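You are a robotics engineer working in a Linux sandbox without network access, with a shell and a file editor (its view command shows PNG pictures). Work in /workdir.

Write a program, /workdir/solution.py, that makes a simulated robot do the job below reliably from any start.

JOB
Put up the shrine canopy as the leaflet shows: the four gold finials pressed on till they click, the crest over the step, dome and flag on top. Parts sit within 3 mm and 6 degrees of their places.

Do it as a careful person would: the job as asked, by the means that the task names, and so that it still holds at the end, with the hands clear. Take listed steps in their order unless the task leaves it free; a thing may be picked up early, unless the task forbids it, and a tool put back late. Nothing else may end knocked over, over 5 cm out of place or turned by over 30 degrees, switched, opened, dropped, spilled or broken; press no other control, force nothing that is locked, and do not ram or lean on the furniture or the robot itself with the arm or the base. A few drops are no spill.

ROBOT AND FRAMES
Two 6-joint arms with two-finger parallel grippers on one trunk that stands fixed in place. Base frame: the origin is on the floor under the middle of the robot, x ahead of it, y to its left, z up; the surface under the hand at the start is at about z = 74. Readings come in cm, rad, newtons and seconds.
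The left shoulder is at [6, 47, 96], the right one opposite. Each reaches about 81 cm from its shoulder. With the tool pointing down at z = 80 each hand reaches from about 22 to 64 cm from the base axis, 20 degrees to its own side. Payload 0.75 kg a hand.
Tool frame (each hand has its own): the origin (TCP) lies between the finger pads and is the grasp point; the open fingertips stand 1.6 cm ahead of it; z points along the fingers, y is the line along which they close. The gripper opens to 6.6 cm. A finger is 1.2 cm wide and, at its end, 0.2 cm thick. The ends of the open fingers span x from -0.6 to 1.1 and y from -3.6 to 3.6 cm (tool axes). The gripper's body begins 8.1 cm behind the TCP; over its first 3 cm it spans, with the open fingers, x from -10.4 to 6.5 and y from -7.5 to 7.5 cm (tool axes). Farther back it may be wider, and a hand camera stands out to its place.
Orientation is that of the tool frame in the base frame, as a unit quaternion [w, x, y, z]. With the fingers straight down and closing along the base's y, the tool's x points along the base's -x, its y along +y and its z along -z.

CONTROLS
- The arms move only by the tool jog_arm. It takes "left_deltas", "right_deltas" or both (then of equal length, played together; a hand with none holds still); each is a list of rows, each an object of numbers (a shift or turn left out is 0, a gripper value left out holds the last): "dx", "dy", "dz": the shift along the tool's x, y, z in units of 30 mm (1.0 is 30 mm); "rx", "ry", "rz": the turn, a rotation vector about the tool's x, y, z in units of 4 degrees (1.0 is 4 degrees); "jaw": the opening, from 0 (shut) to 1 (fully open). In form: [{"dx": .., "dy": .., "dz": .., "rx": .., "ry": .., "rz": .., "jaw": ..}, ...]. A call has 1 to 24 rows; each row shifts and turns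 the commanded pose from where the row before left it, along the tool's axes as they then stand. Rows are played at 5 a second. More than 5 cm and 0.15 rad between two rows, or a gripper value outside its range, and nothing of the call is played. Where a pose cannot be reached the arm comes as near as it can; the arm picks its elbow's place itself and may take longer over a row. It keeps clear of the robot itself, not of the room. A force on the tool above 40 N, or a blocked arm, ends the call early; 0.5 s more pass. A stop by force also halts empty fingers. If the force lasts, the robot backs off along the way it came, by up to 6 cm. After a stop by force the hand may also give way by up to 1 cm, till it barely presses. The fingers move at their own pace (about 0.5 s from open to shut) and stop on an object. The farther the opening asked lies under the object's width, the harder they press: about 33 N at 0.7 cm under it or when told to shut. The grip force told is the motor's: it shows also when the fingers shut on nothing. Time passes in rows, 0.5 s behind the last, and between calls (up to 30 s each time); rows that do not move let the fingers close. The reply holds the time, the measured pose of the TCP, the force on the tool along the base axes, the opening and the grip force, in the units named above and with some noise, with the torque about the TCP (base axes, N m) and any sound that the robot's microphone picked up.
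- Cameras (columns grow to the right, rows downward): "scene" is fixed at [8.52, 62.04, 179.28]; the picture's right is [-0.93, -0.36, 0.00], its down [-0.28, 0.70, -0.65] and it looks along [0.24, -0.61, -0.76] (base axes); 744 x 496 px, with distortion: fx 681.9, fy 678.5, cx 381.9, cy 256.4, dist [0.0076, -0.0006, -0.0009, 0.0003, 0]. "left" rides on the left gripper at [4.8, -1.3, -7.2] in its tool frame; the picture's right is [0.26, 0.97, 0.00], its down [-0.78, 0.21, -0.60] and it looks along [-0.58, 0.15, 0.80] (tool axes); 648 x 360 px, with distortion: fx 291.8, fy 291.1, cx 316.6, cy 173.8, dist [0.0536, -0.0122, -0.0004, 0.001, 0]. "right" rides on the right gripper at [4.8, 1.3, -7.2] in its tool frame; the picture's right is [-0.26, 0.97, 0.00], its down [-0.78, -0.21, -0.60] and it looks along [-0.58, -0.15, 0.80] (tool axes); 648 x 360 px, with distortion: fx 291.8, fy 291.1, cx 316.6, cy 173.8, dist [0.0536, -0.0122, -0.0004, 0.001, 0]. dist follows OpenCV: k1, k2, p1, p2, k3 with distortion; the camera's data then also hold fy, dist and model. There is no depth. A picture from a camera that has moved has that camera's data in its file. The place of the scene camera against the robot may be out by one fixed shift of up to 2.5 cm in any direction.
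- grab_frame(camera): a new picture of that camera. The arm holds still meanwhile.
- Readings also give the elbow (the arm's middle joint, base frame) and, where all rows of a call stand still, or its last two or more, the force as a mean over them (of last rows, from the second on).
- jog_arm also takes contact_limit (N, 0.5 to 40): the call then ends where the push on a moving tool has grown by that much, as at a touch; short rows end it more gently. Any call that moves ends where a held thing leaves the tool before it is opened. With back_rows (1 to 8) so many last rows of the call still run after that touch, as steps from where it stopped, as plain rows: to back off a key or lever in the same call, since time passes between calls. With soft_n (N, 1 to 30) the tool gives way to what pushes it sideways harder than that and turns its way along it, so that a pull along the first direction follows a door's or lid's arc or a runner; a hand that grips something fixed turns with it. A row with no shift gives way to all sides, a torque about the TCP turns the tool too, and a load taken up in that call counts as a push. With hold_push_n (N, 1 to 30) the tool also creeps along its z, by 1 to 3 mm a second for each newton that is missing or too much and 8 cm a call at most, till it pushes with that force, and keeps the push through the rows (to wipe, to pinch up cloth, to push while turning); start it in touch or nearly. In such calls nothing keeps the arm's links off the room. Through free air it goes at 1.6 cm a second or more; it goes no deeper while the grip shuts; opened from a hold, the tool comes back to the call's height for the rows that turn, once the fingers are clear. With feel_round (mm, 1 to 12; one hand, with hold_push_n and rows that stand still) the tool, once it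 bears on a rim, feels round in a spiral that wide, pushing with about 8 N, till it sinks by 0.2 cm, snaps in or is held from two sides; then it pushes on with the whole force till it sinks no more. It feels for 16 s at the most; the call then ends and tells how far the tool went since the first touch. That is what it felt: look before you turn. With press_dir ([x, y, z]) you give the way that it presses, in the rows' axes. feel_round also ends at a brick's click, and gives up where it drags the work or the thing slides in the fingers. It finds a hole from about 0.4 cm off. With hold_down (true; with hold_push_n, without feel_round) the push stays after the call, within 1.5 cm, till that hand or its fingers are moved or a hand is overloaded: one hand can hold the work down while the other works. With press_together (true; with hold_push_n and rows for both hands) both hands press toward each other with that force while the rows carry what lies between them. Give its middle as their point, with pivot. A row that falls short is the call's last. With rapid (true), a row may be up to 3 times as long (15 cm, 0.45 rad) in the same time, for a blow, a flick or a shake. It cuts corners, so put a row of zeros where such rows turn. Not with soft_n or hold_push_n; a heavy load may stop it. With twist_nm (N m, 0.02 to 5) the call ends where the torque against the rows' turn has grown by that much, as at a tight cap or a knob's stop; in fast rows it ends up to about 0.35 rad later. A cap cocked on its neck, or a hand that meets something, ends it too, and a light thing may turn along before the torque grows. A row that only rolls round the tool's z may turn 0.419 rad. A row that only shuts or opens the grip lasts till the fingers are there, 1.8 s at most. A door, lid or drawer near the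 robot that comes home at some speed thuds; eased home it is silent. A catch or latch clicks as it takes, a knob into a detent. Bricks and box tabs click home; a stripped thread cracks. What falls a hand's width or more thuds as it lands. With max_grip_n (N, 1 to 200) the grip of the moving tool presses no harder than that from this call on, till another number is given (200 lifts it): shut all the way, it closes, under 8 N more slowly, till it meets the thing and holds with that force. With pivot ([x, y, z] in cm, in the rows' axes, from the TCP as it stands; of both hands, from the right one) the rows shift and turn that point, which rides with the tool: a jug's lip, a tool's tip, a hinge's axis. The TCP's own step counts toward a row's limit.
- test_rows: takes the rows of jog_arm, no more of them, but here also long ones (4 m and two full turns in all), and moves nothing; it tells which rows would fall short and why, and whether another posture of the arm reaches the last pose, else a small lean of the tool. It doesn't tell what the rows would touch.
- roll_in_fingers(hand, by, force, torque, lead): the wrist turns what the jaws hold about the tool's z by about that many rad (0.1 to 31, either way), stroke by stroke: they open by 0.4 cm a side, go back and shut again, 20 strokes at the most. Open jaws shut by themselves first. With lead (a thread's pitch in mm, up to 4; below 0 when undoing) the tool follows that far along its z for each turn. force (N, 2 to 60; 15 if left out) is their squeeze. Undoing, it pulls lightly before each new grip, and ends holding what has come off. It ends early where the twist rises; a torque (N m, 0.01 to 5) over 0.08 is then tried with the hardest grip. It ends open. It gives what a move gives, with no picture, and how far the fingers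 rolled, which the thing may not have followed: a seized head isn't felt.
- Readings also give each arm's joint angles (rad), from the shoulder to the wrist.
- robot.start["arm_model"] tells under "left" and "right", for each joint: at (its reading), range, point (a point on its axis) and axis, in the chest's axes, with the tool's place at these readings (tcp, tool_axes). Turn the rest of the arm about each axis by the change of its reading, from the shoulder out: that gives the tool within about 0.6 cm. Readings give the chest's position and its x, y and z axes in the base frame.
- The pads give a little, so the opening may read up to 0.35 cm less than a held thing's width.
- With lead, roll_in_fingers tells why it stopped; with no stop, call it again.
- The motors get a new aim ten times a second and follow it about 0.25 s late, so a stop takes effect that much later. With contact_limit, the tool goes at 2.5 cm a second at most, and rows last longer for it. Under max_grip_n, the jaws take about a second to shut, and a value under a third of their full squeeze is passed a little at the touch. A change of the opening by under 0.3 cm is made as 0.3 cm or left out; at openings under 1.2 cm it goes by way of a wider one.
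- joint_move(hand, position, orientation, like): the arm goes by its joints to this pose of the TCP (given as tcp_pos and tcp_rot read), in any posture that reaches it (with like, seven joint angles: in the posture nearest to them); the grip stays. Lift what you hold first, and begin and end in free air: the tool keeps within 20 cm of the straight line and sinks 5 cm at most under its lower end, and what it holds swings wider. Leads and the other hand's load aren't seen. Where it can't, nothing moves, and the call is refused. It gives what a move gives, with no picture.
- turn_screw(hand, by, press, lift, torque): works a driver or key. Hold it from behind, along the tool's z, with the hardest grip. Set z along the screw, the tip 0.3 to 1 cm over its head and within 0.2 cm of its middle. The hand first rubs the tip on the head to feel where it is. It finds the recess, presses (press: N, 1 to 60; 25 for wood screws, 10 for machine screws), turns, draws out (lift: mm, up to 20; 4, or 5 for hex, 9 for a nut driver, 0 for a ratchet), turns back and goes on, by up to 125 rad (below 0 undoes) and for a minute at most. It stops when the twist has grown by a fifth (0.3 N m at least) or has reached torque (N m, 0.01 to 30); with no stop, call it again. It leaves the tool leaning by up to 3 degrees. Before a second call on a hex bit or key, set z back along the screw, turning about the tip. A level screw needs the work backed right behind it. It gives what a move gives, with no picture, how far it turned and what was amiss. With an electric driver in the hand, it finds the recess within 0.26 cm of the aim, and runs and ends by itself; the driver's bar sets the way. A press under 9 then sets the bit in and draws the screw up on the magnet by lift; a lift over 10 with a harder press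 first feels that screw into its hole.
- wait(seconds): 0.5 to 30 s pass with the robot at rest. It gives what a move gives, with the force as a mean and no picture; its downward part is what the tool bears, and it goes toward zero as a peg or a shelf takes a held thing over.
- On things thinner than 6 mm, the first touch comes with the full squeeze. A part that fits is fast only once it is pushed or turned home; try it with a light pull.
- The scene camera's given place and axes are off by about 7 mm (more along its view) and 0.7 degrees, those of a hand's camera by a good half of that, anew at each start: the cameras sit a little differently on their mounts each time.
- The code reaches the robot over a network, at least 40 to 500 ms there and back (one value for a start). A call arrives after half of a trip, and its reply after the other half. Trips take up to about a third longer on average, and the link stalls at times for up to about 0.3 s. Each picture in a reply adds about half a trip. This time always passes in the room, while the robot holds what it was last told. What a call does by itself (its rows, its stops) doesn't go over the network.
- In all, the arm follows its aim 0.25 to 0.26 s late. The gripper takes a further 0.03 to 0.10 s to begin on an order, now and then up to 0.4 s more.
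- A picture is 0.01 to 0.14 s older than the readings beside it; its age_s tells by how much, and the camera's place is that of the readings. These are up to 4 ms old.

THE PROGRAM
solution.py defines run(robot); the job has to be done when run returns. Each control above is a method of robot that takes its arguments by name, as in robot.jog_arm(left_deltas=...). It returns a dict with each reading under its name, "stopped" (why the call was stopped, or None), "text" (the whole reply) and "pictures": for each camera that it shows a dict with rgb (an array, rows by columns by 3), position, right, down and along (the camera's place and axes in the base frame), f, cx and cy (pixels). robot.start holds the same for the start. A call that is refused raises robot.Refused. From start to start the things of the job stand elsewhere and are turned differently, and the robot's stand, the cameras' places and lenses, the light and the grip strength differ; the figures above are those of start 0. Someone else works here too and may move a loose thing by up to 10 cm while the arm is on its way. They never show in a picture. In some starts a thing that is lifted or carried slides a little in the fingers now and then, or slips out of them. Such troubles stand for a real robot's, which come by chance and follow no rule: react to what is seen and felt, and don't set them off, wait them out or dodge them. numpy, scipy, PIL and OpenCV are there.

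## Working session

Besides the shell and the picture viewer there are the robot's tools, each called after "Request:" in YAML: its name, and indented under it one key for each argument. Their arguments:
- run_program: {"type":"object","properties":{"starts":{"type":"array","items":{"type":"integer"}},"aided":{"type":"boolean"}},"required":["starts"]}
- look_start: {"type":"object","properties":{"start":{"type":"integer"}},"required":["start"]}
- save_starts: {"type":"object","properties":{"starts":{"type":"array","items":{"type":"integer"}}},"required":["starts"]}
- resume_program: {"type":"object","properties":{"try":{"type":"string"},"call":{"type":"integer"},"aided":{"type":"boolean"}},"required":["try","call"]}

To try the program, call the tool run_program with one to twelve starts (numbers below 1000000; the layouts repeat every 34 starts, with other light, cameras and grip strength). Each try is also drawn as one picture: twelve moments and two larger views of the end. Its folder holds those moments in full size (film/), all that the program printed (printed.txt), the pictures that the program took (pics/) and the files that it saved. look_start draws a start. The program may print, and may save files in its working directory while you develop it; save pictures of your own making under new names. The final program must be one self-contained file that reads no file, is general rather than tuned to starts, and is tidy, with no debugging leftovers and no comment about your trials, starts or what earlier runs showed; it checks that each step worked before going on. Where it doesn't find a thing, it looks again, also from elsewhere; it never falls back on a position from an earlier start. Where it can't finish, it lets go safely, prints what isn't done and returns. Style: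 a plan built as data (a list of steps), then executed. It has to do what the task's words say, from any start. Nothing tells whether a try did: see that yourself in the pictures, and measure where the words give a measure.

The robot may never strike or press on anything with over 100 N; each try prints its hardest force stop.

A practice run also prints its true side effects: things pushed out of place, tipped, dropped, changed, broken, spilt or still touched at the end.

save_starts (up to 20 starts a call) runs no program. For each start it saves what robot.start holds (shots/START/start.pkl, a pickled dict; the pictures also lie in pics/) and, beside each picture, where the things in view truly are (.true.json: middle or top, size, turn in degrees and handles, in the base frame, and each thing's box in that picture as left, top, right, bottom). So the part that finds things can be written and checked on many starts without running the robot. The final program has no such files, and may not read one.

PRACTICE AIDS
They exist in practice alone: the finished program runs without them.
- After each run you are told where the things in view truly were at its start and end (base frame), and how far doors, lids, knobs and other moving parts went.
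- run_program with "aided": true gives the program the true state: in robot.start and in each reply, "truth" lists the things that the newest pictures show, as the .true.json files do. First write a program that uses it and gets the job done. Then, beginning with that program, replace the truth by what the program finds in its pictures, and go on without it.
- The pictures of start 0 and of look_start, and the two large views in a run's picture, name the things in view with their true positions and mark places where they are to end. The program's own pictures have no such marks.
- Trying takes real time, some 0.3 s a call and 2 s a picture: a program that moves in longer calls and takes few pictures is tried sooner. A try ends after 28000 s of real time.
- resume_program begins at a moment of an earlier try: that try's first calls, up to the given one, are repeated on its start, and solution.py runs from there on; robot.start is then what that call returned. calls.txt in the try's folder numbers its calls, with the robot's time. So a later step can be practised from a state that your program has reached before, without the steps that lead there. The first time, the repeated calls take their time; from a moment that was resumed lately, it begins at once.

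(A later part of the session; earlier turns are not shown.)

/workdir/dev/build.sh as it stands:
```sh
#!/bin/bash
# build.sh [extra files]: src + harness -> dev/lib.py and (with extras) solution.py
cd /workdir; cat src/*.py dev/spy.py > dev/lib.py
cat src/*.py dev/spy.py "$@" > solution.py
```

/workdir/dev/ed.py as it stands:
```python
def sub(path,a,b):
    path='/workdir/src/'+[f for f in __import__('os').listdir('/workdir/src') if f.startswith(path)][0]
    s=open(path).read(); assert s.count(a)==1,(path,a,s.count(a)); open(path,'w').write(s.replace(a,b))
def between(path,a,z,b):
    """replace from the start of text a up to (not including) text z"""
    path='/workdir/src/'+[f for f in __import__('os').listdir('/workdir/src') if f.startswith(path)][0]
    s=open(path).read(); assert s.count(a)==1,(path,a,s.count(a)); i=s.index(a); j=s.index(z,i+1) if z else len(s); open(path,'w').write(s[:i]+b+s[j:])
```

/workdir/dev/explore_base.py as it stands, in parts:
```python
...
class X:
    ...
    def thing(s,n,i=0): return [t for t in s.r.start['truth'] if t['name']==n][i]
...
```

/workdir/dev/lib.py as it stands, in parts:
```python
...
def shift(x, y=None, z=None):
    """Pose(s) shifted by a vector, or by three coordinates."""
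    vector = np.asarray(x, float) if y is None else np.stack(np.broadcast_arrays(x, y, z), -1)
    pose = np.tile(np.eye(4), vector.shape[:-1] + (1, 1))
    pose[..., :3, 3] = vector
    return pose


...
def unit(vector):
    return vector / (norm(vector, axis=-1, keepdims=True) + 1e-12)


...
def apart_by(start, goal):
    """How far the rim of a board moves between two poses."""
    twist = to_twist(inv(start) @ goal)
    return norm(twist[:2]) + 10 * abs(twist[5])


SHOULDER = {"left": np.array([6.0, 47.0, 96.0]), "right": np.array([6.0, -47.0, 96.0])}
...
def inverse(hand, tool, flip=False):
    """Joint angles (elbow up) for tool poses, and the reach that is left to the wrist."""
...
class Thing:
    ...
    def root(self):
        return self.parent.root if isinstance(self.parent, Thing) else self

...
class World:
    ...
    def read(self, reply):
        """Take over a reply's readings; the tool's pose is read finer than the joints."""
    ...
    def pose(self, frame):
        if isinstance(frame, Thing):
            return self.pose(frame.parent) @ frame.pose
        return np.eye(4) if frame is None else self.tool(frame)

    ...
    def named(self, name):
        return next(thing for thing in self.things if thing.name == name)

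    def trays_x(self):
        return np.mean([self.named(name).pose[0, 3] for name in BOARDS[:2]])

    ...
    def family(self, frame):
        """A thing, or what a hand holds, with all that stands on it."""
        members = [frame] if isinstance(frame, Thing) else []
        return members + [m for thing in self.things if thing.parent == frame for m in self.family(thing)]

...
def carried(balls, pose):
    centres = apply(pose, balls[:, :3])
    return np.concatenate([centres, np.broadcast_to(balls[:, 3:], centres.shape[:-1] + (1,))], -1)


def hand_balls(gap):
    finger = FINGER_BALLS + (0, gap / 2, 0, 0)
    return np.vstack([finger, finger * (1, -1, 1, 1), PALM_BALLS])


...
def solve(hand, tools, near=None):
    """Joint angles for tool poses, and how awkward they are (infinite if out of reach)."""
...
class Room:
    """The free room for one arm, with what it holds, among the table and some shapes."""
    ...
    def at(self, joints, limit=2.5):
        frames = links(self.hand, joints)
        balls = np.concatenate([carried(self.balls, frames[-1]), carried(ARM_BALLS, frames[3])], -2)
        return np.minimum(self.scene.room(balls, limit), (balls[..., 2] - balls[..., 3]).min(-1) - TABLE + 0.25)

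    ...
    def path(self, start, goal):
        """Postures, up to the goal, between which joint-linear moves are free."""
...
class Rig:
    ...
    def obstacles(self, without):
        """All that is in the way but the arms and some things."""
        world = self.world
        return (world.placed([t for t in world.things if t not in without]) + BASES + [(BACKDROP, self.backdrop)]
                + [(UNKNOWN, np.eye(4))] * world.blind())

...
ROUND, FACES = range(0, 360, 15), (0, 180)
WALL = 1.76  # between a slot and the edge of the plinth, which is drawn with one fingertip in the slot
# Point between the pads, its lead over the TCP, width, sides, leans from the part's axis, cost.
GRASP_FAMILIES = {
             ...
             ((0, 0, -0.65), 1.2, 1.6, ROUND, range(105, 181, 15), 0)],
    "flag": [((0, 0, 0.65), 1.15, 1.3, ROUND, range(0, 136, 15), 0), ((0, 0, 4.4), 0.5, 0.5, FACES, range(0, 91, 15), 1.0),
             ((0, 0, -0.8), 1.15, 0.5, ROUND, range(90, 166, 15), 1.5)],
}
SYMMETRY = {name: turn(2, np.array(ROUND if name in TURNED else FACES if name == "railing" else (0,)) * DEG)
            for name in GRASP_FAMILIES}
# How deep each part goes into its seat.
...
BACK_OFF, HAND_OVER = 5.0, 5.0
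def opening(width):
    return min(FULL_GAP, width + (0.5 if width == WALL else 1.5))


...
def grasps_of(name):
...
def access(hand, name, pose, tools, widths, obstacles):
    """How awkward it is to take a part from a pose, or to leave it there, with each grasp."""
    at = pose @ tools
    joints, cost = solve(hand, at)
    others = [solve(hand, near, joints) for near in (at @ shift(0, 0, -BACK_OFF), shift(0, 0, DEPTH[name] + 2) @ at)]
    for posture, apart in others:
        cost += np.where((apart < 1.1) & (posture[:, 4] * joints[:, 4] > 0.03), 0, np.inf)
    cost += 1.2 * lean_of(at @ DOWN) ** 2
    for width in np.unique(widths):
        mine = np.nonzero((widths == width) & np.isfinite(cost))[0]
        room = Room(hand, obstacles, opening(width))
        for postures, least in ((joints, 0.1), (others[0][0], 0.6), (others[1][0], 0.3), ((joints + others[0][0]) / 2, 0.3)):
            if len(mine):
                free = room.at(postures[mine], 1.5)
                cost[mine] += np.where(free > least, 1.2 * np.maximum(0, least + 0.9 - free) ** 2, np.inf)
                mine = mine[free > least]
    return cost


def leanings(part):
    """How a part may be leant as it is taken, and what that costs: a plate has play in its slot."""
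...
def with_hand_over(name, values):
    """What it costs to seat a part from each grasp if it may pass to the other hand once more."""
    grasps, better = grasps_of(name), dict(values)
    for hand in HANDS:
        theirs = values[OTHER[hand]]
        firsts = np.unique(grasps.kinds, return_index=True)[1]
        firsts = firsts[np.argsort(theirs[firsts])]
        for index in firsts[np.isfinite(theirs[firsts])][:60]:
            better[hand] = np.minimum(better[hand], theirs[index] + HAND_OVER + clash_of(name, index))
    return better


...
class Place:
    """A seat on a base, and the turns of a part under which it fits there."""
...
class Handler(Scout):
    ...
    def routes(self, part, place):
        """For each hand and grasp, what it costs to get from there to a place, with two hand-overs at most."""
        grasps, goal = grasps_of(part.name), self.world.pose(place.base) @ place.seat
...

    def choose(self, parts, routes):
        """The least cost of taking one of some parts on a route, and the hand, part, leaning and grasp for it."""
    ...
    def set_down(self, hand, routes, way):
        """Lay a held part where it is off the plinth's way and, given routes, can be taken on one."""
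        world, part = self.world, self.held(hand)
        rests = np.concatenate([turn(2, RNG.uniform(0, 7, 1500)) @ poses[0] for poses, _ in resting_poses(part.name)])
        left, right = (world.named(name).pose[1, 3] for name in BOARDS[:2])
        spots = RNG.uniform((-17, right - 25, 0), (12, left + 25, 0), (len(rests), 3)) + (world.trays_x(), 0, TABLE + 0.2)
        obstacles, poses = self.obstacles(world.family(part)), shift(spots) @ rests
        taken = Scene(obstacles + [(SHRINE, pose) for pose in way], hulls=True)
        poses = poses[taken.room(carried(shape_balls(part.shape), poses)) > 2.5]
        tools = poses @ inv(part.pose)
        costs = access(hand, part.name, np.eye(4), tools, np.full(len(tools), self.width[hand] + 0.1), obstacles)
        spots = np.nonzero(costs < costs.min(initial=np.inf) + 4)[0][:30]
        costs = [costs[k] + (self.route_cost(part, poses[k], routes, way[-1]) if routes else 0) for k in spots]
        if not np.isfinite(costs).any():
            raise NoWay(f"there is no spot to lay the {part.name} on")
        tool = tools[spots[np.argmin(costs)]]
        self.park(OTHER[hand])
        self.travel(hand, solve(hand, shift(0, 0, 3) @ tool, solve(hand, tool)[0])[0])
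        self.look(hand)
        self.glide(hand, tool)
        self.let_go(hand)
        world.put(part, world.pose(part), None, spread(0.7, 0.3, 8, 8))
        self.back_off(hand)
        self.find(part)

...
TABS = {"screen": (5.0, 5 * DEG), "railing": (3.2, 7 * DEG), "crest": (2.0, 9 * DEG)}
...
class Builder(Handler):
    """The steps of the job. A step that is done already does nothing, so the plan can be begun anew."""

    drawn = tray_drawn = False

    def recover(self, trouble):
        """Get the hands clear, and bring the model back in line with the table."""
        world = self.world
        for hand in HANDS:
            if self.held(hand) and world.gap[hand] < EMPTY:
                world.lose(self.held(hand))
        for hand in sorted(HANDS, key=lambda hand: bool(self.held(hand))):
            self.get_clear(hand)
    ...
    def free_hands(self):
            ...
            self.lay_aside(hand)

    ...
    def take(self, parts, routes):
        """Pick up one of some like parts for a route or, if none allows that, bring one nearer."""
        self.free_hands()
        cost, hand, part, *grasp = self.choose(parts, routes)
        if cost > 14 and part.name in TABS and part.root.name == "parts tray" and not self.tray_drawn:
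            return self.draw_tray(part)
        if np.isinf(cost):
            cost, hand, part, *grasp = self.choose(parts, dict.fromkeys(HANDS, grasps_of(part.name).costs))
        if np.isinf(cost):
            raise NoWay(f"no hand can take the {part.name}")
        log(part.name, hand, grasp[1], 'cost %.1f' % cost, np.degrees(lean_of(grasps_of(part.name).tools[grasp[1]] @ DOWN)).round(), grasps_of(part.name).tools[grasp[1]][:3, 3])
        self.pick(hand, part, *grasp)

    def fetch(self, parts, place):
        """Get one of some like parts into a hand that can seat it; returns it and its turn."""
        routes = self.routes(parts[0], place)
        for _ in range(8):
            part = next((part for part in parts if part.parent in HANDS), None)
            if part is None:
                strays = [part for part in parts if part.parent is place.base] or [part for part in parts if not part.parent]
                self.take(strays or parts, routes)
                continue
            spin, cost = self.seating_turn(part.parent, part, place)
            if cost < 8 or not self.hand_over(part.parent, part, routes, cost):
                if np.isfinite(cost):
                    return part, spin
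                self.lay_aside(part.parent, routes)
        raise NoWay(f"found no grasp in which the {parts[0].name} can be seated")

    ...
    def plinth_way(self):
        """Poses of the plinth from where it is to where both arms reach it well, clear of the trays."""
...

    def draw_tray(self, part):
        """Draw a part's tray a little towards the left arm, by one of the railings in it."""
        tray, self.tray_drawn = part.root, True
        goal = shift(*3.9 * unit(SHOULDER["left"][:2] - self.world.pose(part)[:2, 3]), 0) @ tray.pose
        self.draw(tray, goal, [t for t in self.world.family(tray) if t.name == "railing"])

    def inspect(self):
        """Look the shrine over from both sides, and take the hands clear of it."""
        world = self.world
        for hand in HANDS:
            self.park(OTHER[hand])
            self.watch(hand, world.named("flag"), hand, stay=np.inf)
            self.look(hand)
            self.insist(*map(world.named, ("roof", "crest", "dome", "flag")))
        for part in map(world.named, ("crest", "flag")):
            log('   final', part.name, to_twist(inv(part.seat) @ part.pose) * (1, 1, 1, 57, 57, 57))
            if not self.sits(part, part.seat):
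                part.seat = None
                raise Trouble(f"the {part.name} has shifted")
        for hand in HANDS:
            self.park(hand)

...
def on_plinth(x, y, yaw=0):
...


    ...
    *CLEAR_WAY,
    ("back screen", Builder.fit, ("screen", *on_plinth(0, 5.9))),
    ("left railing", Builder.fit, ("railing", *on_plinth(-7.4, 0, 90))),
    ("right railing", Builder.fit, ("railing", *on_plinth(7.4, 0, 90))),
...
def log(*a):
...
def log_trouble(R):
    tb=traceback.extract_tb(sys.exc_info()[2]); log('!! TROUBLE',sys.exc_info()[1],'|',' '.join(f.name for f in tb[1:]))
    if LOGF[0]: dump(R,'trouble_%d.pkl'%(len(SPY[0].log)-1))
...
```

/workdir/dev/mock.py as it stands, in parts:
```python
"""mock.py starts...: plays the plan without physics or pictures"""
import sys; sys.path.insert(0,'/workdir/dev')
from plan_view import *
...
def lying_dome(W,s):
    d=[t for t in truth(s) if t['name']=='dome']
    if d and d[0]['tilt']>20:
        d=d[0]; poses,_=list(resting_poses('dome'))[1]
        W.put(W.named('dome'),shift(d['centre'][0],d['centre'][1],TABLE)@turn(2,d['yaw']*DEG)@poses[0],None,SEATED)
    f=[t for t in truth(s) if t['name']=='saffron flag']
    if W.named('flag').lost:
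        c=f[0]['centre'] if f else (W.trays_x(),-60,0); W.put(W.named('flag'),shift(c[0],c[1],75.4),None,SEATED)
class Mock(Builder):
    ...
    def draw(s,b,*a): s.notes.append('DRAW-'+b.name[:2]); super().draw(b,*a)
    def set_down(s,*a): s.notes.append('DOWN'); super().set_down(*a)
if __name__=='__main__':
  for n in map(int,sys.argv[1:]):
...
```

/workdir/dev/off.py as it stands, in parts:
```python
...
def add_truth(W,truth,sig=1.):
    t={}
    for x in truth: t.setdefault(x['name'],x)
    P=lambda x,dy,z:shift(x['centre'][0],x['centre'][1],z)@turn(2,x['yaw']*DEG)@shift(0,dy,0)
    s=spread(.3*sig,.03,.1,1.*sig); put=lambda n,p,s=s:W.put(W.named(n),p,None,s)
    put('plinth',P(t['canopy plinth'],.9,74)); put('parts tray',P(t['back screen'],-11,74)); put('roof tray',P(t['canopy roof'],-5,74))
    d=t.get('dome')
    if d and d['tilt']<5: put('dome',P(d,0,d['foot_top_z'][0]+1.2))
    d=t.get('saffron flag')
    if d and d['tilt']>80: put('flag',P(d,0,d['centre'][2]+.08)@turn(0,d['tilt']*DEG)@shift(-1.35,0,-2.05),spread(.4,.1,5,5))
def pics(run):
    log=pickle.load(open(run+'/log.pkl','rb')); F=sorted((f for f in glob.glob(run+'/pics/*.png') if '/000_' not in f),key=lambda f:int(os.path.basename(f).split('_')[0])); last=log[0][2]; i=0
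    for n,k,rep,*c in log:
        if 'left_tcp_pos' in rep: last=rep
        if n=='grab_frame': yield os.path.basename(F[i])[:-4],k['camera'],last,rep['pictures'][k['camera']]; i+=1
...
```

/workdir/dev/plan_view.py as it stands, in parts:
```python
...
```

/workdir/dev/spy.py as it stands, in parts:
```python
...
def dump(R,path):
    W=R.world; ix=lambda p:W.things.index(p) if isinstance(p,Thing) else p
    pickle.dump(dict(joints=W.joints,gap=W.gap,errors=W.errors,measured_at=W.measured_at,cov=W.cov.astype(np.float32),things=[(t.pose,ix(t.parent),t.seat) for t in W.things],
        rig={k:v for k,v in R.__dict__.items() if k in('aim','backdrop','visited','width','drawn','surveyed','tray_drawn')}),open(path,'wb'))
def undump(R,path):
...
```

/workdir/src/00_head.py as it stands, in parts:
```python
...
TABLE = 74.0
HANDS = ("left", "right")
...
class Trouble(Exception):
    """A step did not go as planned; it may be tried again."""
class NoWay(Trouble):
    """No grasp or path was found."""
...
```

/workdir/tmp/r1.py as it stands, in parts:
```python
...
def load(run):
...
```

View /workdir/tmp/m1.png

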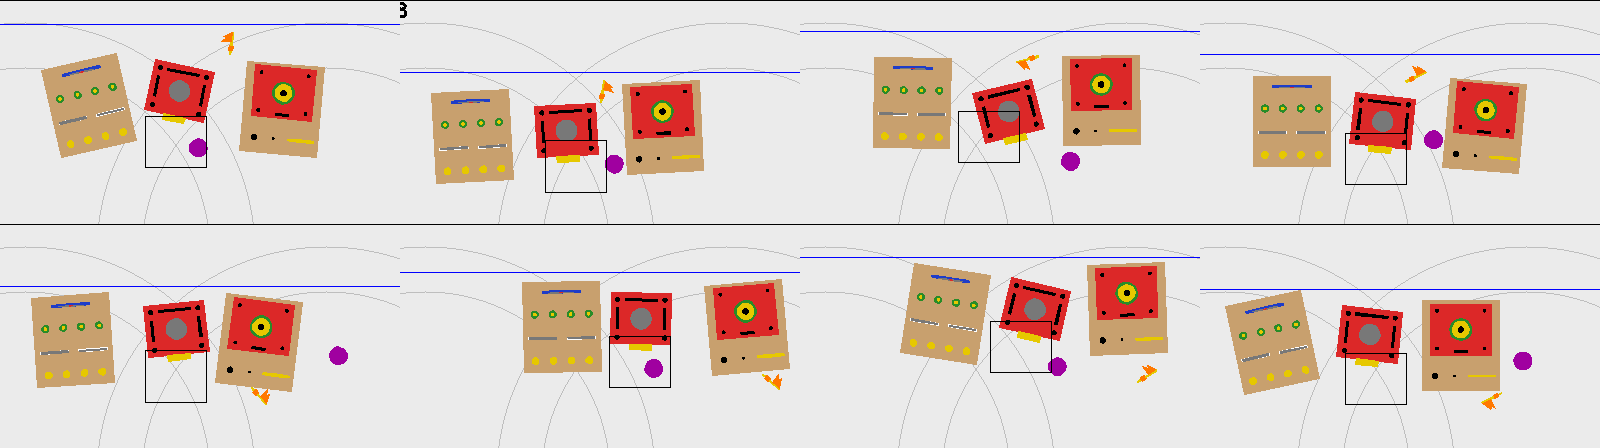

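```bash
cd /workdir && cat > tmp/e2.py <<'E'
import sys; sys.path.insert(0,'/workdir/dev')
from ed import *
between('70','    "flag": [((0, 0, 0.65)','}\nSYMMETRY','''    "flag": [((0, 0, 0.65), 1.15, COLLAR, ROUND, range(0, 136, 15), 0), ((0, 0, 4.4), 0.5, 0.5, FACES, range(0, 91, 15), 1.0),
             ((0, 0, 0.35), 1.4, COLLAR, ROUND, (45, 55, 65, 75), 0.8), ((0, 0, 0.65), 1.3, COLLAR, ROUND, (80, 90, 100), 0.8),
             ((0, 0, 0.95), 1.4, COLLAR, ROUND, (105, 115, 125, 135), 0.8)],
''')
sub('70','''WALL = 1.76  # between a slot and the edge of the plinth, which is drawn with one fingertip in the slot
''','''# Two widths leave little room for the fingers: the wall between a slot and the plinth's edge, and the flag's collar.
WALL, COLLAR = 1.76, 1.3
''')
sub('70','width + (0.5 if width == WALL else 1.5))','width + {WALL: 0.5, COLLAR: 0.8}.get(width, 1.5))')
sub('50','.min(-1) - TABLE + 0.25)','.min(-1) - TABLE + 0.35)')
sub('90','if cost < 8 or not self.hand_over','if cost < 12 or not self.hand_over')
sub('90','''        if cost > 14 and part.name in TABS and part.root.name == "parts tray" and not self.tray_drawn:
            return self.draw_tray(part)
        if np.isinf(cost):
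            cost, hand''','''        if np.isinf(cost) and part.name not in TABS:
            cost, hand''')
sub('90','    drawn = tray_drawn = False\n','    drawn, tray_home = False, None\n')
between('90','    def draw_tray(','    def inspect(','''    def draw_tray(self, goal):
        tray = self.world.named("parts tray")
        self.free_hands()
        self.draw(tray, goal, [thing for thing in self.world.family(tray) if thing.name == "railing"])

    def reach_screen(self, base, seat):
        """Draw the parts tray towards the left arm until that can take the screen."""
        world, tray, screen = self.world, self.world.named("parts tray"), self.world.named("screen")
        while screen.parent is tray and self.choose([screen], self.routes(screen, Place(world.named(base), seat, SYMMETRY["screen"])))[0] > 12:
            self.tray_home = tray.pose if self.tray_home is None else self.tray_home
            if apart_by(tray.pose, self.tray_home) > 11:
                return
            self.draw_tray(shift(*3.4 * unit(SHOULDER["left"][:2] - world.pose(screen)[:2, 3]), 0) @ tray.pose)

    def return_tray(self):
        tray = self.world.named("parts tray")
        for _ in range(4):
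            if self.tray_home is None or norm((tray.pose - self.tray_home)[:2, 3]) < 3.8:
                self.tray_home = None
                return
            self.draw_tray(between(self.tray_home, tray.pose, 2.5 / apart_by(tray.pose, self.tray_home)))
        raise Trouble("the tray does not go back")

''')
sub('95','''    ("back screen", Builder.fit, ("screen", *on_plinth(0, 5.9))),
''','''    ("bring the screen within reach", Builder.reach_screen, on_plinth(0, 5.9)),
    ("back screen", Builder.fit, ("screen", *on_plinth(0, 5.9))),
    ("put the tray back", Builder.return_tray, ()),
''')
E
python3 tmp/e2.py; sed -i "s/'tray_drawn'/'tray_home'/" dev/spy.py; bash dev/build.sh; export FAST=1 OMP_NUM_THREADS=1; (python3 dev/mock.py 4 104 118 20 120 21 121 22 > tmp/a.txt 2>&1 &  python3 dev/mock.py 122 30 130 7 12 29 8 24 > tmp/b.txt 2>&1; wait); cat tmp/a.txt tmp/b.txt | cut -c1-300
```

```text
4 cpu 11 7 doR0 DRAW-pl [get the flag out of the way: no hand can take the flag] [Not done: get the flag out of the way, get the dome out of t]
104 cpu 3 7 doR0 DRAW-pl [get the flag out of the way: no hand can take the flag] [Not done: get the flag out of the way, get the dome out of t]
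118 cpu 14 84 flR105 DOWN doR0 DRAW-pl scL15 raL30 raL30 piL30 piL0 piL15 piL0 roR15 fiL30 fiL15 fiL0 fiL0 crR0 doR15 flR65 OK
20 cpu 2 2 DRAW-pl [get the flag out of the way: no hand can take the flag] [Not done: get the flag out of the way, get the dome out of t]
120 cpu 2 2 DRAW-pl [get the flag out of the way: no hand can take the flag] [Not done: get the flag out of the way, get the dome out of t]
21 cpu 2 4 DRAW-pl [get the flag out of the way: no hand can take the flag] [Not done: get the flag out of the way, get the dome out of t]
121 cpu 2 4 DRAW-pl [get the flag out of the way: no hand can take the flag] [Not done: get the flag out of the way, get the dome out of t]
22 cpu 3 4 DRAW-pl [get the flag out of the way: no hand can take the flag] [Not done: get the flag out of the way, get the dome out of t]
122 cpu 11 4 DRAW-pl [get the flag out of the way: no hand can take the flag] [Not done: get the flag out of the way, get the dome out of t]
30 cpu 13 86 DRAW-pl flR65 DOWN scL15 raL16 raL30 piL30 piL0 piL15 piL0 roR15 fiL30 fiL15 fiL0 fiL0 crR0 doR15 flR105 > OK
130 cpu 7 79 DRAW-pl scL15 raL16 raL30 piL30 piL0 piL15 piL0 roR15 fiL30 fiL15 fiL0 fiL0 crR0 doR15 flR65 OK
7 cpu 13 9 doR0 DRAW-pl flR90 DOWN [get the flag out of the way: there is no spot to lay the fla] DOWN DOWN DOWN DOWN DOWN DOWN DOWN [Not done: get the flag out of the way, get the dome out of t]
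12 cpu 11 9 doR0 DRAW-pl flR90 DOWN [get the flag out of the way: there is no spot to lay the fla] DOWN DOWN DOWN DOWN DOWN DOWN DOWN [Not done: get the flag out of the way, get the dome out of t]
29 cpu 7 95 DRAW-pl DRAW-pa scL45 raL30 raL16 > piL45 piL30 piL30 piL15 roR30 fiL45 fiL30 fiL30 fiL0 crR15 doR30 flR100 > OK
8 cpu 8 108 flR90 DOWN doR0 DRAW-pl scL30 raL30 raL8 > > > piL45 piL15 piL30 piL15 roR15 fiL45 fiL30 fiL15 fiL0 crR0 doR15 flR105 > OK
24 cpu 8 99 doR0 DRAW-pl scL30 raL30 raL8 > > > piR45 piL15 piL45 piL15 roR0 fiL45 fiL45 fiL15 fiL15 crR0 doR0 flR100 > OK
```

```bash
cd /workdir && cat > tmp/g.py <<'E'
import sys; sys.path.insert(0,'/workdir/dev')
from mock import *
for s in map(int,sys.argv[1:]):
    M=Mock(s); W=M.world; f=W.named('flag'); G=grasps_of('flag'); way=M.plinth_way(); W.named('plinth').pose=way[-1]
    R=M.routes(f,Place(None,way[-1]@shift(0,0,23.4),SYMMETRY['flag']))
    print(s,'plinth',way[-1][:2,3],'trays',round(W.trays_x()),'routes',[(int(np.isfinite(v).sum()),round(v.min(),1)) for v in R.values()],len(G.costs))
    at=f.pose@G.tools; j,c=solve('right',at); ok=np.isfinite(c)
    low=np.array([(lambda b:(b[:,2]-b[:,3]).min())(carried(hand_balls(opening(w)),t)) for t,w in zip(at,G.widths)])-TABLE
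    reach=inverse('right',at)[1]
    k=np.nonzero(low>-.35)[0]; k=k[np.argsort(-reach[k])][:4]
    print('   reachable',ok.sum(),'off table',(low>-.25).sum(),'both',(ok&(low>-.25)).sum(),'best reach',reach[k],'low',low[k])
    k=np.nonzero(ok&(low>-.25))[0]
    if len(k):
        room=Room('right',M.obstacles([f]),2.1); back=solve('right',at[k]@shift(0,0,-5),j[k]); up=solve('right',shift(0,0,3.4)@at[k],j[k])
        print('   room',np.sort(room.at(j[k]))[-4:],'back',np.sort(room.at(back[0]))[-4:],np.sort(back[1])[:3],'up',np.sort(up[1])[:3])
E
OMP_NUM_THREADS=1 python3 tmp/g.py 4 20 21 22 122 7 12
```

```text
4 plinth [40.5  0. ] trays 52 routes [(650, np.float64(0.3)), (510, np.float64(0.4))] 762
   reachable 20 off table 80 both 0 best reach [2.85 2.85 0.87 0.87] low [-0.26 -0.25 -0.18 -0.19]
20 plinth [42.2 -4. ] trays 53 routes [(644, np.float64(0.6)), (497, np.float64(0.4))] 762
   reachable 45 off table 80 both 0 best reach [3.62 3.62 3.49 3.49] low [-0.31 -0.31 -0.33 -0.33]
21 plinth [35.36 -0.  ] trays 46 routes [(674, np.float64(0.2)), (531, np.float64(0.2))] 762
   reachable 102 off table 80 both 0 best reach [6.28 6.28 5.41 5.41] low [-0.34 -0.35 -0.33 -0.33]
22 plinth [37.33  0.  ] trays 48 routes [(674, np.float64(0.3)), (511, np.float64(0.4))] 762
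   reachable 336 off table 80 both 66 best reach [40.9  40.88 40.37 39.3 ] low [-0.16  0.03 -0.27  0.09]
   room [0.01 0.05 0.06 0.1 ] back [2.5 2.5 2.5 2.5] [0.3  0.3  0.31] up [0.15 0.15 0.16]
122 plinth [37.33  0.  ] trays 48 routes [(674, np.float64(0.3)), (511, np.float64(0.4))] 762
   reachable 339 off table 80 both 70 best reach [40.63 40.61 39.35 39.06] low [-0.16  0.03 -0.27 -0.22]
   room [-1.08 -1.08 -1.07 -1.06] back [2.5 2.5 2.5 2.5] [0.31 0.31 0.31] up [0.16 0.16 0.16]
7 plinth [ 41.76 -20.  ] trays 53 routes [(540, np.float64(2.8)), (266, np.float64(0.0))] 762
   reachable 321 off table 80 both 80 best reach [38.58 38.58 36.15 36.15] low [-0.34 -0.35 -0.33 -0.33]
   room [0.51 0.52 0.52 0.57] back [2.5 2.5 2.5 2.5] [0.31 0.31 0.33] up [0.18 0.18 0.19]
12 plinth [ 46.67 -14.  ] trays 58 routes [(556, np.float64(2.2)), (278, np.float64(0.1))] 762
   reachable 343 off table 80 both 80 best reach [39.15 39.15 38.8  38.8 ] low [-0.26 -0.25 -0.18 -0.19]
   room [0.6  0.6  0.62 0.63] back [2.5 2.5 2.5 2.5] [0.33 0.33 0.34] up [0.18 0.18 0.18]
```

```bash
cd /workdir && cat > tmp/e3.py <<'E'
import sys; sys.path.insert(0,'/workdir/dev')
from ed import *
sub('50','.min(-1) - TABLE + 0.35)','.min(-1) - TABLE + 0.25)')
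between('70','        for postures, least in ((joints, 0.1)','    return cost\n\n\ndef leanings','''        for postures, ample in ((joints, 1.0), (others[0][0], 1.5), (others[1][0], 1.2), ((joints + others[0][0]) / 2, 1.2)):
            if len(mine):
                lack = np.maximum(0, ample - room.at(postures[mine], 1.5))
                cost[mine] += np.where(lack < 1.12, 1.2 * lack ** 2 + 25 * np.maximum(0, lack - 0.9), np.inf)
                mine = mine[lack < 1.12]
''')
sub('80','''        spots = np.nonzero(costs <''','''        log('   spots', len(poses), np.isfinite(costs).sum(), np.sort(costs)[:40:8])
        spots = np.nonzero(costs <''')
E
python3 tmp/e3.py; bash dev/build.sh; cat >> dev/mock.py <<'E'
E
sed -i "s/^if __name__=='__main__':/if os.environ.get('V'): lib.log=lambda *a:any(k in str(a[0]) for k in os.environ['V'].split(',')) and print(*a)\nif __name__=='__main__':/" dev/mock.py; export FAST=1 OMP_NUM_THREADS=1; V=spots,flag python3 dev/mock.py 7 | cut -c1-200 | head -5;  python3 dev/mock.py 4 20 21 22 | cut -c1-250
```

```text
flag right 212 cost 0.9 90.0 [0.   1.15 0.65]
   spots 1093 137 [0.31 0.31 0.32 0.34 0.36]
flag right 215 cost 0.3 105.0 [0.   1.11 0.35]
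   spots 1110 102 [0.28 0.3  0.33 0.39 0.45]
   spots 1072 123 [0.28 0.3  0.32 0.35 0.41]
4 cpu 11 7 doR0 DRAW-pl [get the flag out of the way: no hand can take the flag] [Not done: get the flag out of the way, get the dome out of t]
20 cpu 12 96 DRAW-pl flR105 DOWN scL45 raL30 raL16 > piL45 piL15 piL30 piL15 roR15 fiL45 fiL30 fiL15 fiL0 crR0 doR15 flR105 > OK
21 cpu 9 82 DRAW-pl flR105 DOWN scL15 raL30 raL16 piL30 piL0 piL15 piL0 roR15 fiL30 fiL15 fiL0 fiL0 crR0 doR15 flR105 > OK
22 cpu 6 84 DRAW-pl scL15 raL16 raL30 piL30 piL15 piL15 piL0 roR15 fiL30 fiL15 fiL0 fiL0 crR0 doR15 flR105 > OK
```

```bash
cd /workdir && cat > tmp/e4.py <<'E'
import sys; sys.path.insert(0,'/workdir/dev')
from ed import *
sub('70','''        firsts = firsts[np.argsort(theirs[firsts])]
        for index in firsts[np.isfinite(theirs[firsts])][:60]:
''','''        for index in firsts[theirs[firsts] < 2 * HAND_OVER + theirs.min()]:
''')
sub('80','''        if not np.isfinite(costs).any():
            raise NoWay(f"there is no spot''','''        log('   spot costs', np.sort(costs)[::4])
        if not np.isfinite(costs).any():
            raise NoWay(f"there is no spot''')
E
python3 tmp/e4.py; bash dev/build.sh; export FAST=1 OMP_NUM_THREADS=1; (V=spot,flag python3 dev/mock.py 7 12| cut -c1-200 | head -15) & python3 tmp/g.py 4 104; wait
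```

```text
4 plinth [40.5  0. ] trays 52 routes [(679, np.float64(0.3)), (605, np.float64(0.4))] 762
   reachable 20 off table 80 both 0 best reach [2.85 2.85 0.87 0.87] low [-0.26 -0.25 -0.18 -0.19]
104 plinth [40.5  0. ] trays 52 routes [(679, np.float64(0.3)), (605, np.float64(0.4))] 762
   reachable 4 off table 80 both 0 best reach [ 1.19  1.19 -0.71 -0.71] low [-0.26 -0.25 -0.18 -0.19]
flag right 212 cost 0.9 90.0 [0.   1.15 0.65]
   spots 1093 137 [0.31 0.31 0.32 0.34 0.36]
   spot costs [ 9.94 10.7  14.44 14.51 14.66 15.4  16.39 17.42]
flag right 215 cost 15.1 105.0 [0.   1.11 0.35]
7 cpu 49 106 doR0 DRAW-pl flR90 DOWN DRAW-pa scL60 > raR16 raL30 > piR30 piR45 piR60 piL30 roR0 fiR0 fiR15 fiR30 fiL30 crR0 doR0 flR105 > > OK
flag right 709 cost 11.3 115.0 [0.33 1.23 0.36]
12 cpu 7 118 doR0 DRAW-pl DRAW-pa DRAW-pa scL45 > DRAW-pa raR30 raL30 > piR45 piL45 piL30 > piL30 roR15 fiR30 fiR45 fiL45 fiL30 crR0 doR15 flR115 > OK
```

```bash
cd /workdir && sed -i 's/low>-.25/low>-.37/g' tmp/g.py && OMP_NUM_THREADS=1 python3 tmp/g.py 4 104; python3 - <<'E'
import sys; sys.path.insert(0,'/workdir/dev')
from mock import *
for s in range(34):
    M=Mock(s); W=M.world
    print(s,[int(min(norm(SHOULDER[h][:2]-W.named(n).pose[:2,3]) for h in HANDS)) for n in('flag','dome')],int(W.trays_x()),end=' | ')
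E
```

```text
4 plinth [40.5  0. ] trays 52 routes [(679, np.float64(0.3)), (605, np.float64(0.4))] 762
   reachable 20 off table 107 both 0 best reach [2.85 2.85 0.87 0.87] low [-0.26 -0.25 -0.18 -0.19]
104 plinth [40.5  0. ] trays 52 routes [(679, np.float64(0.3)), (605, np.float64(0.4))] 762
   reachable 4 off table 107 both 0 best reach [ 1.19  1.19 -0.71 -0.71] low [-0.26 -0.25 -0.18 -0.19]
0 [22, 55] 43 | 1 [33, 40] 53 | 2 [47, 34] 52 | 3 [45, 29] 52 | 4 [70, 51] 51 | 5 [19, 38] 44 | 6 [42, 53] 47 | 7 [33, 40] 52 | 8 [40, 49] 51 | 9 [52, 39] 48 | 10 [57, 37] 57 | 11 [28, 44] 48 | 12 [30, 40] 57 | 13 [43, 36] 48 | 14 [27, 35] 48 | 15 [42, 58] 53 | 16 [41, 48] 46 | 17 [37, 37] 42 | 18 [60, 44] 43 | 19 [52, 32] 41 | 20 [67, 33] 53 | 21 [65, 45] 46 | 22 [35, 37] 48 | 23 [26, 31] 47 | 24 [26, 41] 47 | 25 [43, 31] 47 | 26 [27, 29] 48 | 27 [29, 34] 47 | 28 [45, 44] 43 | 29 [46, 35] 58 | 30 [27, 36] 47 | 31 [19, 34] 48 | 32 [56, 49] 50 | 33 [29, 45] 47 | 
```

```bash
cd /workdir && cat > dev/sum.py <<'E'
"""sum.py run: troubles and final truth check of each start of a run"""
import sys,glob,pickle,numpy as np,re
def check(T):
    g=lambda n:[t for t in T if t['name']==n]; p=g('canopy plinth')[0]; a=np.radians(p['yaw']); R=np.array([[np.cos(a),-np.sin(a)],[np.sin(a),np.cos(a)]])
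    loc=lambda t:np.r_[R.T@(np.array(t['centre'][:2])-p['centre'][:2])-(0,.9),t['centre'][2]]
    C=[(x,y) for x in(-7.4,7.4) for y in(-5.9,5.9)]; bad=[]
    want=[('pillar',(x,y,83.2)) for x,y in C]+[('gold finial',(x,y,91.7)) for x,y in C]+[('back screen',(0,5.9,81.5)),('side railing',(7.4,0,78)),('side railing',(-7.4,0,78)),('canopy roof',(0,0,90.7)),('crest',(0,-6.8,91.6)),('dome',(0,0,94.3)),('saffron flag',(1.35,0,99.4))]
    for n,w in want:
        ts=g(n)
        if not ts: bad.append(n+'?'); continue
        t=min(ts,key=lambda t:np.linalg.norm(loc(t)-w)); d=loc(t)-w
        if np.linalg.norm(d)>.27 or t['tilt']>3 or ('finial' in n and d[2]>.05): bad.append('%s%s'%(n.split()[-1],np.round(d,1)))
    f=g('saffron flag'); return bad,(f[0]['yaw']-p['yaw']) if f else None
for r in sorted(glob.glob('/workdir/runs/%s*'%sys.argv[1])):
    L=open(r+'/log.txt').read().split('\n'); step=''
    try:
        P=pickle.load(open(r+'/log.pkl','rb')); T=[rep['truth'] for _,_,rep in P if rep.get('truth')]
        res=check(T[-1]) if T else 'unaided'
    except Exception as e: res=repr(e)
    print('##',r.split('/')[-1],L[-2].strip()[:40],'bad,flagyaw',res)
    last=None
    for l in L:
        if '==' in l: step=l.split('==')[1].split(' t ')[0]
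        if 'TROUBLE' in l or ('TEXT' in l and 'snap' not in l) or 'Error' in l:
            s=l.replace('!! TROUBLE ','').replace('fit bring ','')[:170]
            if s[5:]!=last: print('  ',s,'@'+step)
            last=s[5:]
E
bash dev/build.sh
```

```text
(no output)
```

Request:
run_program:
  starts: [6,22,7,26,27,4]
  aided: true

```text
start 6: the program ran to its end; ended at 1335 s after 1171 calls; force stops 0; side effects: none; picture: runs/025_start6/film.png
truly, at the start (base frame, cm): canopy plinth middle [51.2, 2.8, 75.4], turned -90.0 degrees; pillar middle [51.4, 38.6, 82.4], turned -92.0 degrees; pillar middle [51.2, 33.0, 82.4], turned -92.0 degrees; pillar middle [51.0, 27.4, 82.4], turned -92.0 degrees; pillar middle [50.8, 21.8, 82.4], turned -92.0 degrees; back screen middle [58.1, 29.9, 80.7], turned -92.0 degrees; side railing middle [43.8, 36.5, 77.2], turned -92.0 degrees; side railing middle [43.4, 24.5, 77.2], turned -92.0 degrees; canopy roof middle [53.1, -26.5, 77.7], turned -90.0 degrees; dome middle [41.2, -6.3, 76.5], turned -100.0 degrees; saffron flag middle [32.3, 12.2, 74.4], turned 55.0 degrees; crest middle [38.7, -33.3, 77.6], turned -90.0 degrees; gold finial middle [36.9, 39.1, 77.7], turned -92.0 degrees; gold finial middle [36.7, 33.6, 77.7], turned -92.0 degrees; gold finial middle [36.5, 28.0, 77.7], turned -92.0 degrees; gold finial middle [36.3, 22.4, 77.7], turned -92.0 degrees
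truly, at the end (base frame, cm): canopy plinth middle [35.8, 0.4, 75.4], turned -89.0 degrees; pillar middle [30.7, 7.6, 83.2], turned -136.0 degrees; pillar middle [42.7, -7.0, 83.2], turned -136.0 degrees; pillar middle [42.5, 7.8, 83.2], turned -119.0 degrees; back screen middle [42.6, 0.4, 81.5], turned -89.0 degrees; side railing middle [36.9, -7.0, 78.0], turned 2.0 degrees; side railing middle [36.7, 7.7, 78.0], turned -179.0 degrees; canopy roof middle [36.6, 0.3, 90.7], turned -89.0 degrees; dome middle [36.6, 0.2, 94.3], turned 125.0 degrees; saffron flag middle [36.5, -1.2, 99.4], turned -90.0 degrees; crest middle [29.8, 0.1, 91.6], turned -89.0 degrees; gold finial middle [42.5, 7.8, 91.7], turned -132.0 degrees; gold finial middle [30.7, 7.6, 91.7], turned -119.0 degrees; gold finial middle [42.7, -7.0, 91.7], turned 136.0 degrees; gold finial middle [30.9, -7.2, 91.7], turned -179.0 degrees; pillar board middle [47.1, 30.4, 75.3], turned -92.0 degrees
find the parts: the flag is nowhere to be seen
dome: stopped (right hand): the held thing left the tool; the commanded pose is now the measured one
The shrine canopy is up.

start 22: the program ran to its end; ended at 1082 s after 851 calls; force stops 0; side effects: none; picture: runs/025_start22/film.png
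truly, at the start (base frame, cm): canopy plinth middle [51.3, -0.2, 75.4], turned -84.0 degrees; pillar middle [52.1, 40.7, 82.4], turned -86.0 degrees; pillar middle [52.5, 35.1, 82.4], turned -86.0 degrees; pillar middle [52.9, 29.5, 82.4], turned -86.0 degrees; pillar middle [53.3, 24.0, 82.4], turned -86.0 degrees; back screen middle [59.7, 32.9, 80.7], turned -86.0 degrees; side railing middle [44.8, 37.7, 77.2], turned -86.0 degrees; side railing middle [45.7, 25.8, 77.2], turned -86.0 degrees; canopy roof middle [52.9, -26.6, 77.7], turned -97.0 degrees; dome middle [43.8, -50.7, 77.1], turned -155.0 degrees; saffron flag middle [32.2, -26.9, 74.4], turned -49.0 degrees; crest middle [37.7, -31.3, 77.6], turned -97.0 degrees; gold finial middle [37.6, 39.6, 77.7], turned -86.0 degrees; gold finial middle [38.0, 34.0, 77.7], turned -86.0 degrees; gold finial middle [38.4, 28.4, 77.7], turned -86.0 degrees; gold finial middle [38.9, 22.9, 77.7], turned -86.0 degrees
truly, at the end (base frame, cm): canopy plinth middle [36.8, 0.2, 75.4], turned -91.0 degrees; pillar middle [31.9, 7.6, 83.2], turned -136.0 degrees; pillar middle [43.4, -7.3, 83.2], turned -151.0 degrees; canopy roof middle [37.7, 0.2, 90.7], turned -91.0 degrees; saffron flag middle [40.1, 52.3, 74.4], turned -109.0 degrees; pillar board middle [48.7, 32.0, 75.3], turned -86.0 degrees; roof board middle [48.0, -26.0, 75.0], turned -97.0 degrees
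draw the plinth within reach: an arm fell short of its aim
flag: joint_move was refused: it found no way there; nothing moved
flag: joint_move was refused: it found no way there; nothing moved
flag: joint_move was refused: it found no way there; nothing moved
flag: joint_move was refused: it found no way there; nothing moved
flag: joint_move was refused: it found no way there; nothing moved
flag: joint_move was refused: it found no way there; nothing moved
Not done: flag, look the shrine over

start 7: the program ran to its end; ended at 564 s after 423 calls; force stops 0; side effects: makhar rail is still touched; picture: runs/025_start7/film.png
truly, at the start (base frame, cm): canopy plinth middle [54.5, -20.3, 75.4], turned -91.0 degrees; pillar middle [56.6, 12.8, 82.4], turned -89.0 degrees; pillar middle [56.7, 7.2, 82.4], turned -89.0 degrees; pillar middle [56.8, 1.6, 82.4], turned -89.0 degrees; pillar middle [56.9, -4.0, 82.4], turned -89.0 degrees; back screen middle [63.8, 4.6, 80.7], turned -89.0 degrees; side railing middle [49.2, 10.3, 77.2], turned -89.0 degrees; side railing middle [49.4, -1.7, 77.2], turned -89.0 degrees; canopy roof middle [57.7, -53.0, 77.7], turned -85.0 degrees; dome middle [39.8, -24.3, 77.1], turned 150.0 degrees; saffron flag middle [36.8, -61.8, 74.4], turned -40.0 degrees; crest middle [43.8, -60.9, 77.6], turned -85.0 degrees; gold finial middle [42.1, 12.6, 77.7], turned -89.0 degrees; gold finial middle [42.2, 7.0, 77.7], turned -89.0 degrees; gold finial middle [42.3, 1.4, 77.7], turned -89.0 degrees; gold finial middle [42.4, -4.2, 77.7], turned -89.0 degrees
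truly, at the end (base frame, cm): canopy plinth middle [41.0, -19.8, 75.4], turned -91.0 degrees; pillar middle [54.2, 14.7, 82.4], turned -88.0 degrees; pillar middle [54.4, 9.2, 82.4], turned -88.0 degrees; pillar middle [54.6, 3.6, 82.4], turned -88.0 degrees; pillar middle [54.8, -2.0, 82.4], turned -88.0 degrees; back screen middle [47.8, -19.9, 81.5], turned -90.0 degrees; side railing middle [26.8, -5.8, 94.8], turned -130.0 degrees; side railing middle [42.0, -12.4, 78.0], turned 179.0 degrees; canopy roof middle [57.7, -53.0, 77.7], turned -85.0 degrees; dome middle [42.6, -46.3, 77.9], turned 118.0 degrees; saffron flag middle [41.9, -79.4, 74.4], turned -146.0 degrees; crest middle [43.8, -60.9, 77.6], turned -85.0 degrees; gold finial middle [39.7, 14.2, 77.7], turned -88.0 degrees; gold finial middle [39.9, 8.6, 77.7], turned -88.0 degrees; gold finial middle [40.1, 3.0, 77.7], turned -88.0 degrees; gold finial middle [40.4, -2.6, 77.7], turned -87.0 degrees
right railing: joint_move was refused: it found no way there; nothing moved
right railing: joint_move was refused: it found no way there; nothing moved
right railing: joint_move was refused: it found no way there; nothing moved
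right railing: joint_move was refused: it found no way there; nothing moved
right railing: joint_move was refused: it found no way there; nothing moved
right railing: joint_move was refused: it found no way there; nothing moved
Not done: right railing, back right pillar, back left pillar, front right pillar, front left pillar, roof, back right finial, front right finial, back left finial, front left finial, crest, dome, flag, look the shrine over

start 26: the program ran to its end; ended at 281 s after 181 calls; force stops 0; side effects: none; picture: runs/025_start26/film.png
truly, at the start (base frame, cm): canopy plinth middle [48.0, -10.3, 75.4], turned -104.0 degrees; pillar middle [54.0, 27.0, 82.4], turned -104.0 degrees; pillar middle [52.7, 21.5, 82.4], turned -104.0 degrees; pillar middle [51.4, 16.1, 82.4], turned -104.0 degrees; pillar middle [50.1, 10.6, 82.4], turned -104.0 degrees; back screen middle [58.9, 17.2, 80.7], turned -104.0 degrees; side railing middle [46.2, 26.4, 77.2], turned -104.0 degrees; side railing middle [43.4, 14.7, 77.2], turned -104.0 degrees; canopy roof middle [53.9, -36.7, 77.7], turned -86.0 degrees; dome middle [29.3, -28.5, 77.1], turned 81.0 degrees; saffron flag middle [34.4, -43.8, 75.5], turned 5.0 degrees; crest middle [39.9, -44.2, 77.6], turned -86.0 degrees; gold finial middle [39.9, 30.4, 77.7], turned -104.0 degrees; gold finial middle [38.6, 24.9, 77.7], turned -104.0 degrees; gold finial middle [37.3, 19.5, 77.7], turned -104.0 degrees; gold finial middle [36.0, 14.0, 77.7], turned -104.0 degrees
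truly, at the end (base frame, cm): canopy plinth middle [36.7, -3.1, 75.4], turned -90.0 degrees; pillar middle [54.0, 27.0, 82.4], turned -104.0 degrees; pillar middle [52.7, 21.5, 82.4], turned -104.0 degrees; pillar middle [51.4, 16.1, 82.4], turned -104.0 degrees; pillar middle [50.1, 10.6, 82.4], turned -104.0 degrees; back screen middle [58.9, 17.2, 80.7], turned -104.0 degrees; side railing middle [46.2, 26.4, 77.2], turned -104.0 degrees; side railing middle [43.4, 14.7, 77.2], turned -104.0 degrees; canopy roof middle [53.9, -36.7, 77.7], turned -86.0 degrees; dome middle [29.3, -28.5, 77.1], turned 81.0 degrees; saffron flag middle [34.4, -43.8, 75.5], turned 5.0 degrees; crest middle [39.9, -44.2, 77.6], turned -86.0 degrees; gold finial middle [38.6, 24.9, 77.7], turned -104.0 degrees; gold finial middle [37.3, 19.5, 77.7], turned -104.0 degrees; gold finial middle [36.0, 14.0, 77.7], turned -104.0 degrees; roof board middle [48.9, -37.0, 75.0], turned -86.0 degrees
back screen: no free way for the right arm
back screen: the screen is not where it was
back screen: the screen is not where it was
back screen: the screen is not where it was
back screen: the screen is not where it was
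back screen: the screen is not where it was
Not done: back screen, put the tray back, left railing, right railing, back right pillar, back left pillar, front right pillar, front left pillar, roof, back right finial, front right finial, back left finial, front left finial, crest, dome, flag, look the shrine over

start 27: the program ran to its end; ended at 965 s after 875 calls; force stops 0; side effects: none; picture: runs/025_start27/film.png
truly, at the start (base frame, cm): canopy plinth middle [49.9, -25.6, 75.4], turned -91.0 degrees; pillar middle [52.6, 9.3, 82.4], turned -96.0 degrees; pillar middle [52.0, 3.7, 82.4], turned -96.0 degrees; pillar middle [51.4, -1.9, 82.4], turned -96.0 degrees; pillar middle [50.9, -7.4, 82.4], turned -96.0 degrees; back screen middle [58.7, 0.2, 80.7], turned -96.0 degrees; side railing middle [44.9, 7.6, 77.2], turned -96.0 degrees; side railing middle [43.6, -4.3, 77.2], turned -96.0 degrees; canopy roof middle [51.5, -54.4, 77.7], turned -69.0 degrees; dome middle [35.1, -29.2, 77.1], turned 110.0 degrees; saffron flag middle [32.9, -57.9, 78.1], turned 77.0 degrees; crest middle [40.4, -65.8, 77.6], turned -69.0 degrees; gold finial middle [38.2, 10.7, 77.7], turned -96.0 degrees; gold finial middle [37.6, 5.2, 77.7], turned -96.0 degrees; gold finial middle [37.0, -0.4, 77.7], turned -96.0 degrees; gold finial middle [36.4, -6.0, 77.7], turned -96.0 degrees
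truly, at the end (base frame, cm): canopy plinth middle [35.7, -21.7, 75.4], turned -92.0 degrees; pillar middle [31.0, -14.1, 83.2], turned -136.0 degrees; pillar middle [30.5, -29.0, 83.2], turned 131.0 degrees; pillar middle [42.8, -14.6, 83.2], turned -63.0 degrees; pillar middle [42.4, -29.4, 83.2], turned -78.0 degrees; back screen middle [42.5, -21.9, 81.5], turned -92.0 degrees; side railing middle [36.4, -29.1, 78.0], turned 178.0 degrees; side railing middle [36.8, -14.4, 78.0], turned 178.0 degrees; canopy roof middle [36.6, -21.8, 90.7], turned -92.0 degrees; dome middle [36.7, -21.8, 94.3], turned 109.0 degrees; saffron flag middle [36.7, -23.2, 99.4], turned -91.0 degrees; crest middle [29.9, -21.5, 91.6], turned -92.0 degrees; gold finial middle [31.0, -14.1, 91.7], turned -78.0 degrees; gold finial middle [42.8, -14.6, 91.7], turned -107.0 degrees; gold finial middle [42.4, -29.4, 91.7], turned -122.0 degrees; gold finial middle [30.5, -29.0, 91.7], turned -168.0 degrees
The shrine canopy is up.

start 4: the program ran to its end; ended at 273 s after 177 calls; force stops 0; side effects: none; picture: runs/025_start4/film.png
truly, at the start (base frame, cm): canopy plinth middle [55.7, -0.9, 75.4], turned -102.0 degrees; pillar middle [54.2, 36.3, 82.4], turned -77.0 degrees; pillar middle [55.4, 30.8, 82.4], turned -77.0 degrees; pillar middle [56.6, 25.4, 82.4], turned -77.0 degrees; pillar middle [57.8, 19.9, 82.4], turned -77.0 degrees; back screen middle [62.8, 29.6, 80.7], turned -77.0 degrees; side railing middle [47.4, 32.3, 77.2], turned -77.0 degrees; side railing middle [50.0, 20.6, 77.2], turned -77.0 degrees; canopy roof middle [55.9, -33.6, 77.7], turned -95.0 degrees; dome middle [38.8, -7.0, 77.1], turned -20.0 degrees; saffron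 flag middle [71.5, -16.0, 74.4], turned 82.0 degrees; crest middle [41.0, -39.0, 77.6], turned -95.0 degrees; gold finial middle [40.0, 33.2, 77.7], turned -77.0 degrees; gold finial middle [41.2, 27.7, 77.7], turned -77.0 degrees; gold finial middle [42.5, 22.2, 77.7], turned -77.0 degrees; gold finial middle [43.7, 16.8, 77.7], turned -77.0 degrees
truly, at the end (base frame, cm): canopy plinth middle [55.7, -0.9, 75.4], turned -102.0 degrees; pillar middle [54.2, 36.3, 82.4], turned -77.0 degrees; pillar middle [55.4, 30.8, 82.4], turned -77.0 degrees; pillar middle [56.6, 25.4, 82.4], turned -77.0 degrees; pillar middle [57.8, 19.9, 82.4], turned -77.0 degrees; back screen middle [62.8, 29.6, 80.7], turned -77.0 degrees; side railing middle [47.4, 32.3, 77.2], turned -77.0 degrees; side railing middle [50.0, 20.6, 77.2], turned -77.0 degrees; canopy roof middle [55.9, -33.6, 77.7], turned -95.0 degrees; dome middle [38.8, -7.0, 77.1], turned -20.0 degrees; saffron flag middle [71.5, -16.0, 74.4], turned 82.0 degrees; crest middle [41.0, -39.0, 77.6], turned -95.0 degrees; gold finial middle [40.0, 33.2, 77.7], turned -77.0 degrees; gold finial middle [41.2, 27.7, 77.7], turned -77.0 degrees; gold finial middle [42.5, 22.2, 77.7], turned -77.0 degrees; gold finial middle [43.7, 16.8, 77.7], turned -77.0 degrees
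get the dome out of the way: the dome is not where it was
get the dome out of the way: the dome is not where it was
get the dome out of the way: the dome is not where it was
get the dome out of the way: the dome is not where it was
get the dome out of the way: the dome is not where it was
get the dome out of the way: the dome is not where it was
Not done: get the dome out of the way, draw the plinth within reach, get the flag out of the way, get the dome out of the way, bring the screen within reach, back screen, put the tray back, left railing, right railing, back right pillar, back left pillar, front right pillar, front left pillar, roof, back right finial, front right finial, back left finial, front left finial, crest, dome, flag, look the shrine over
```

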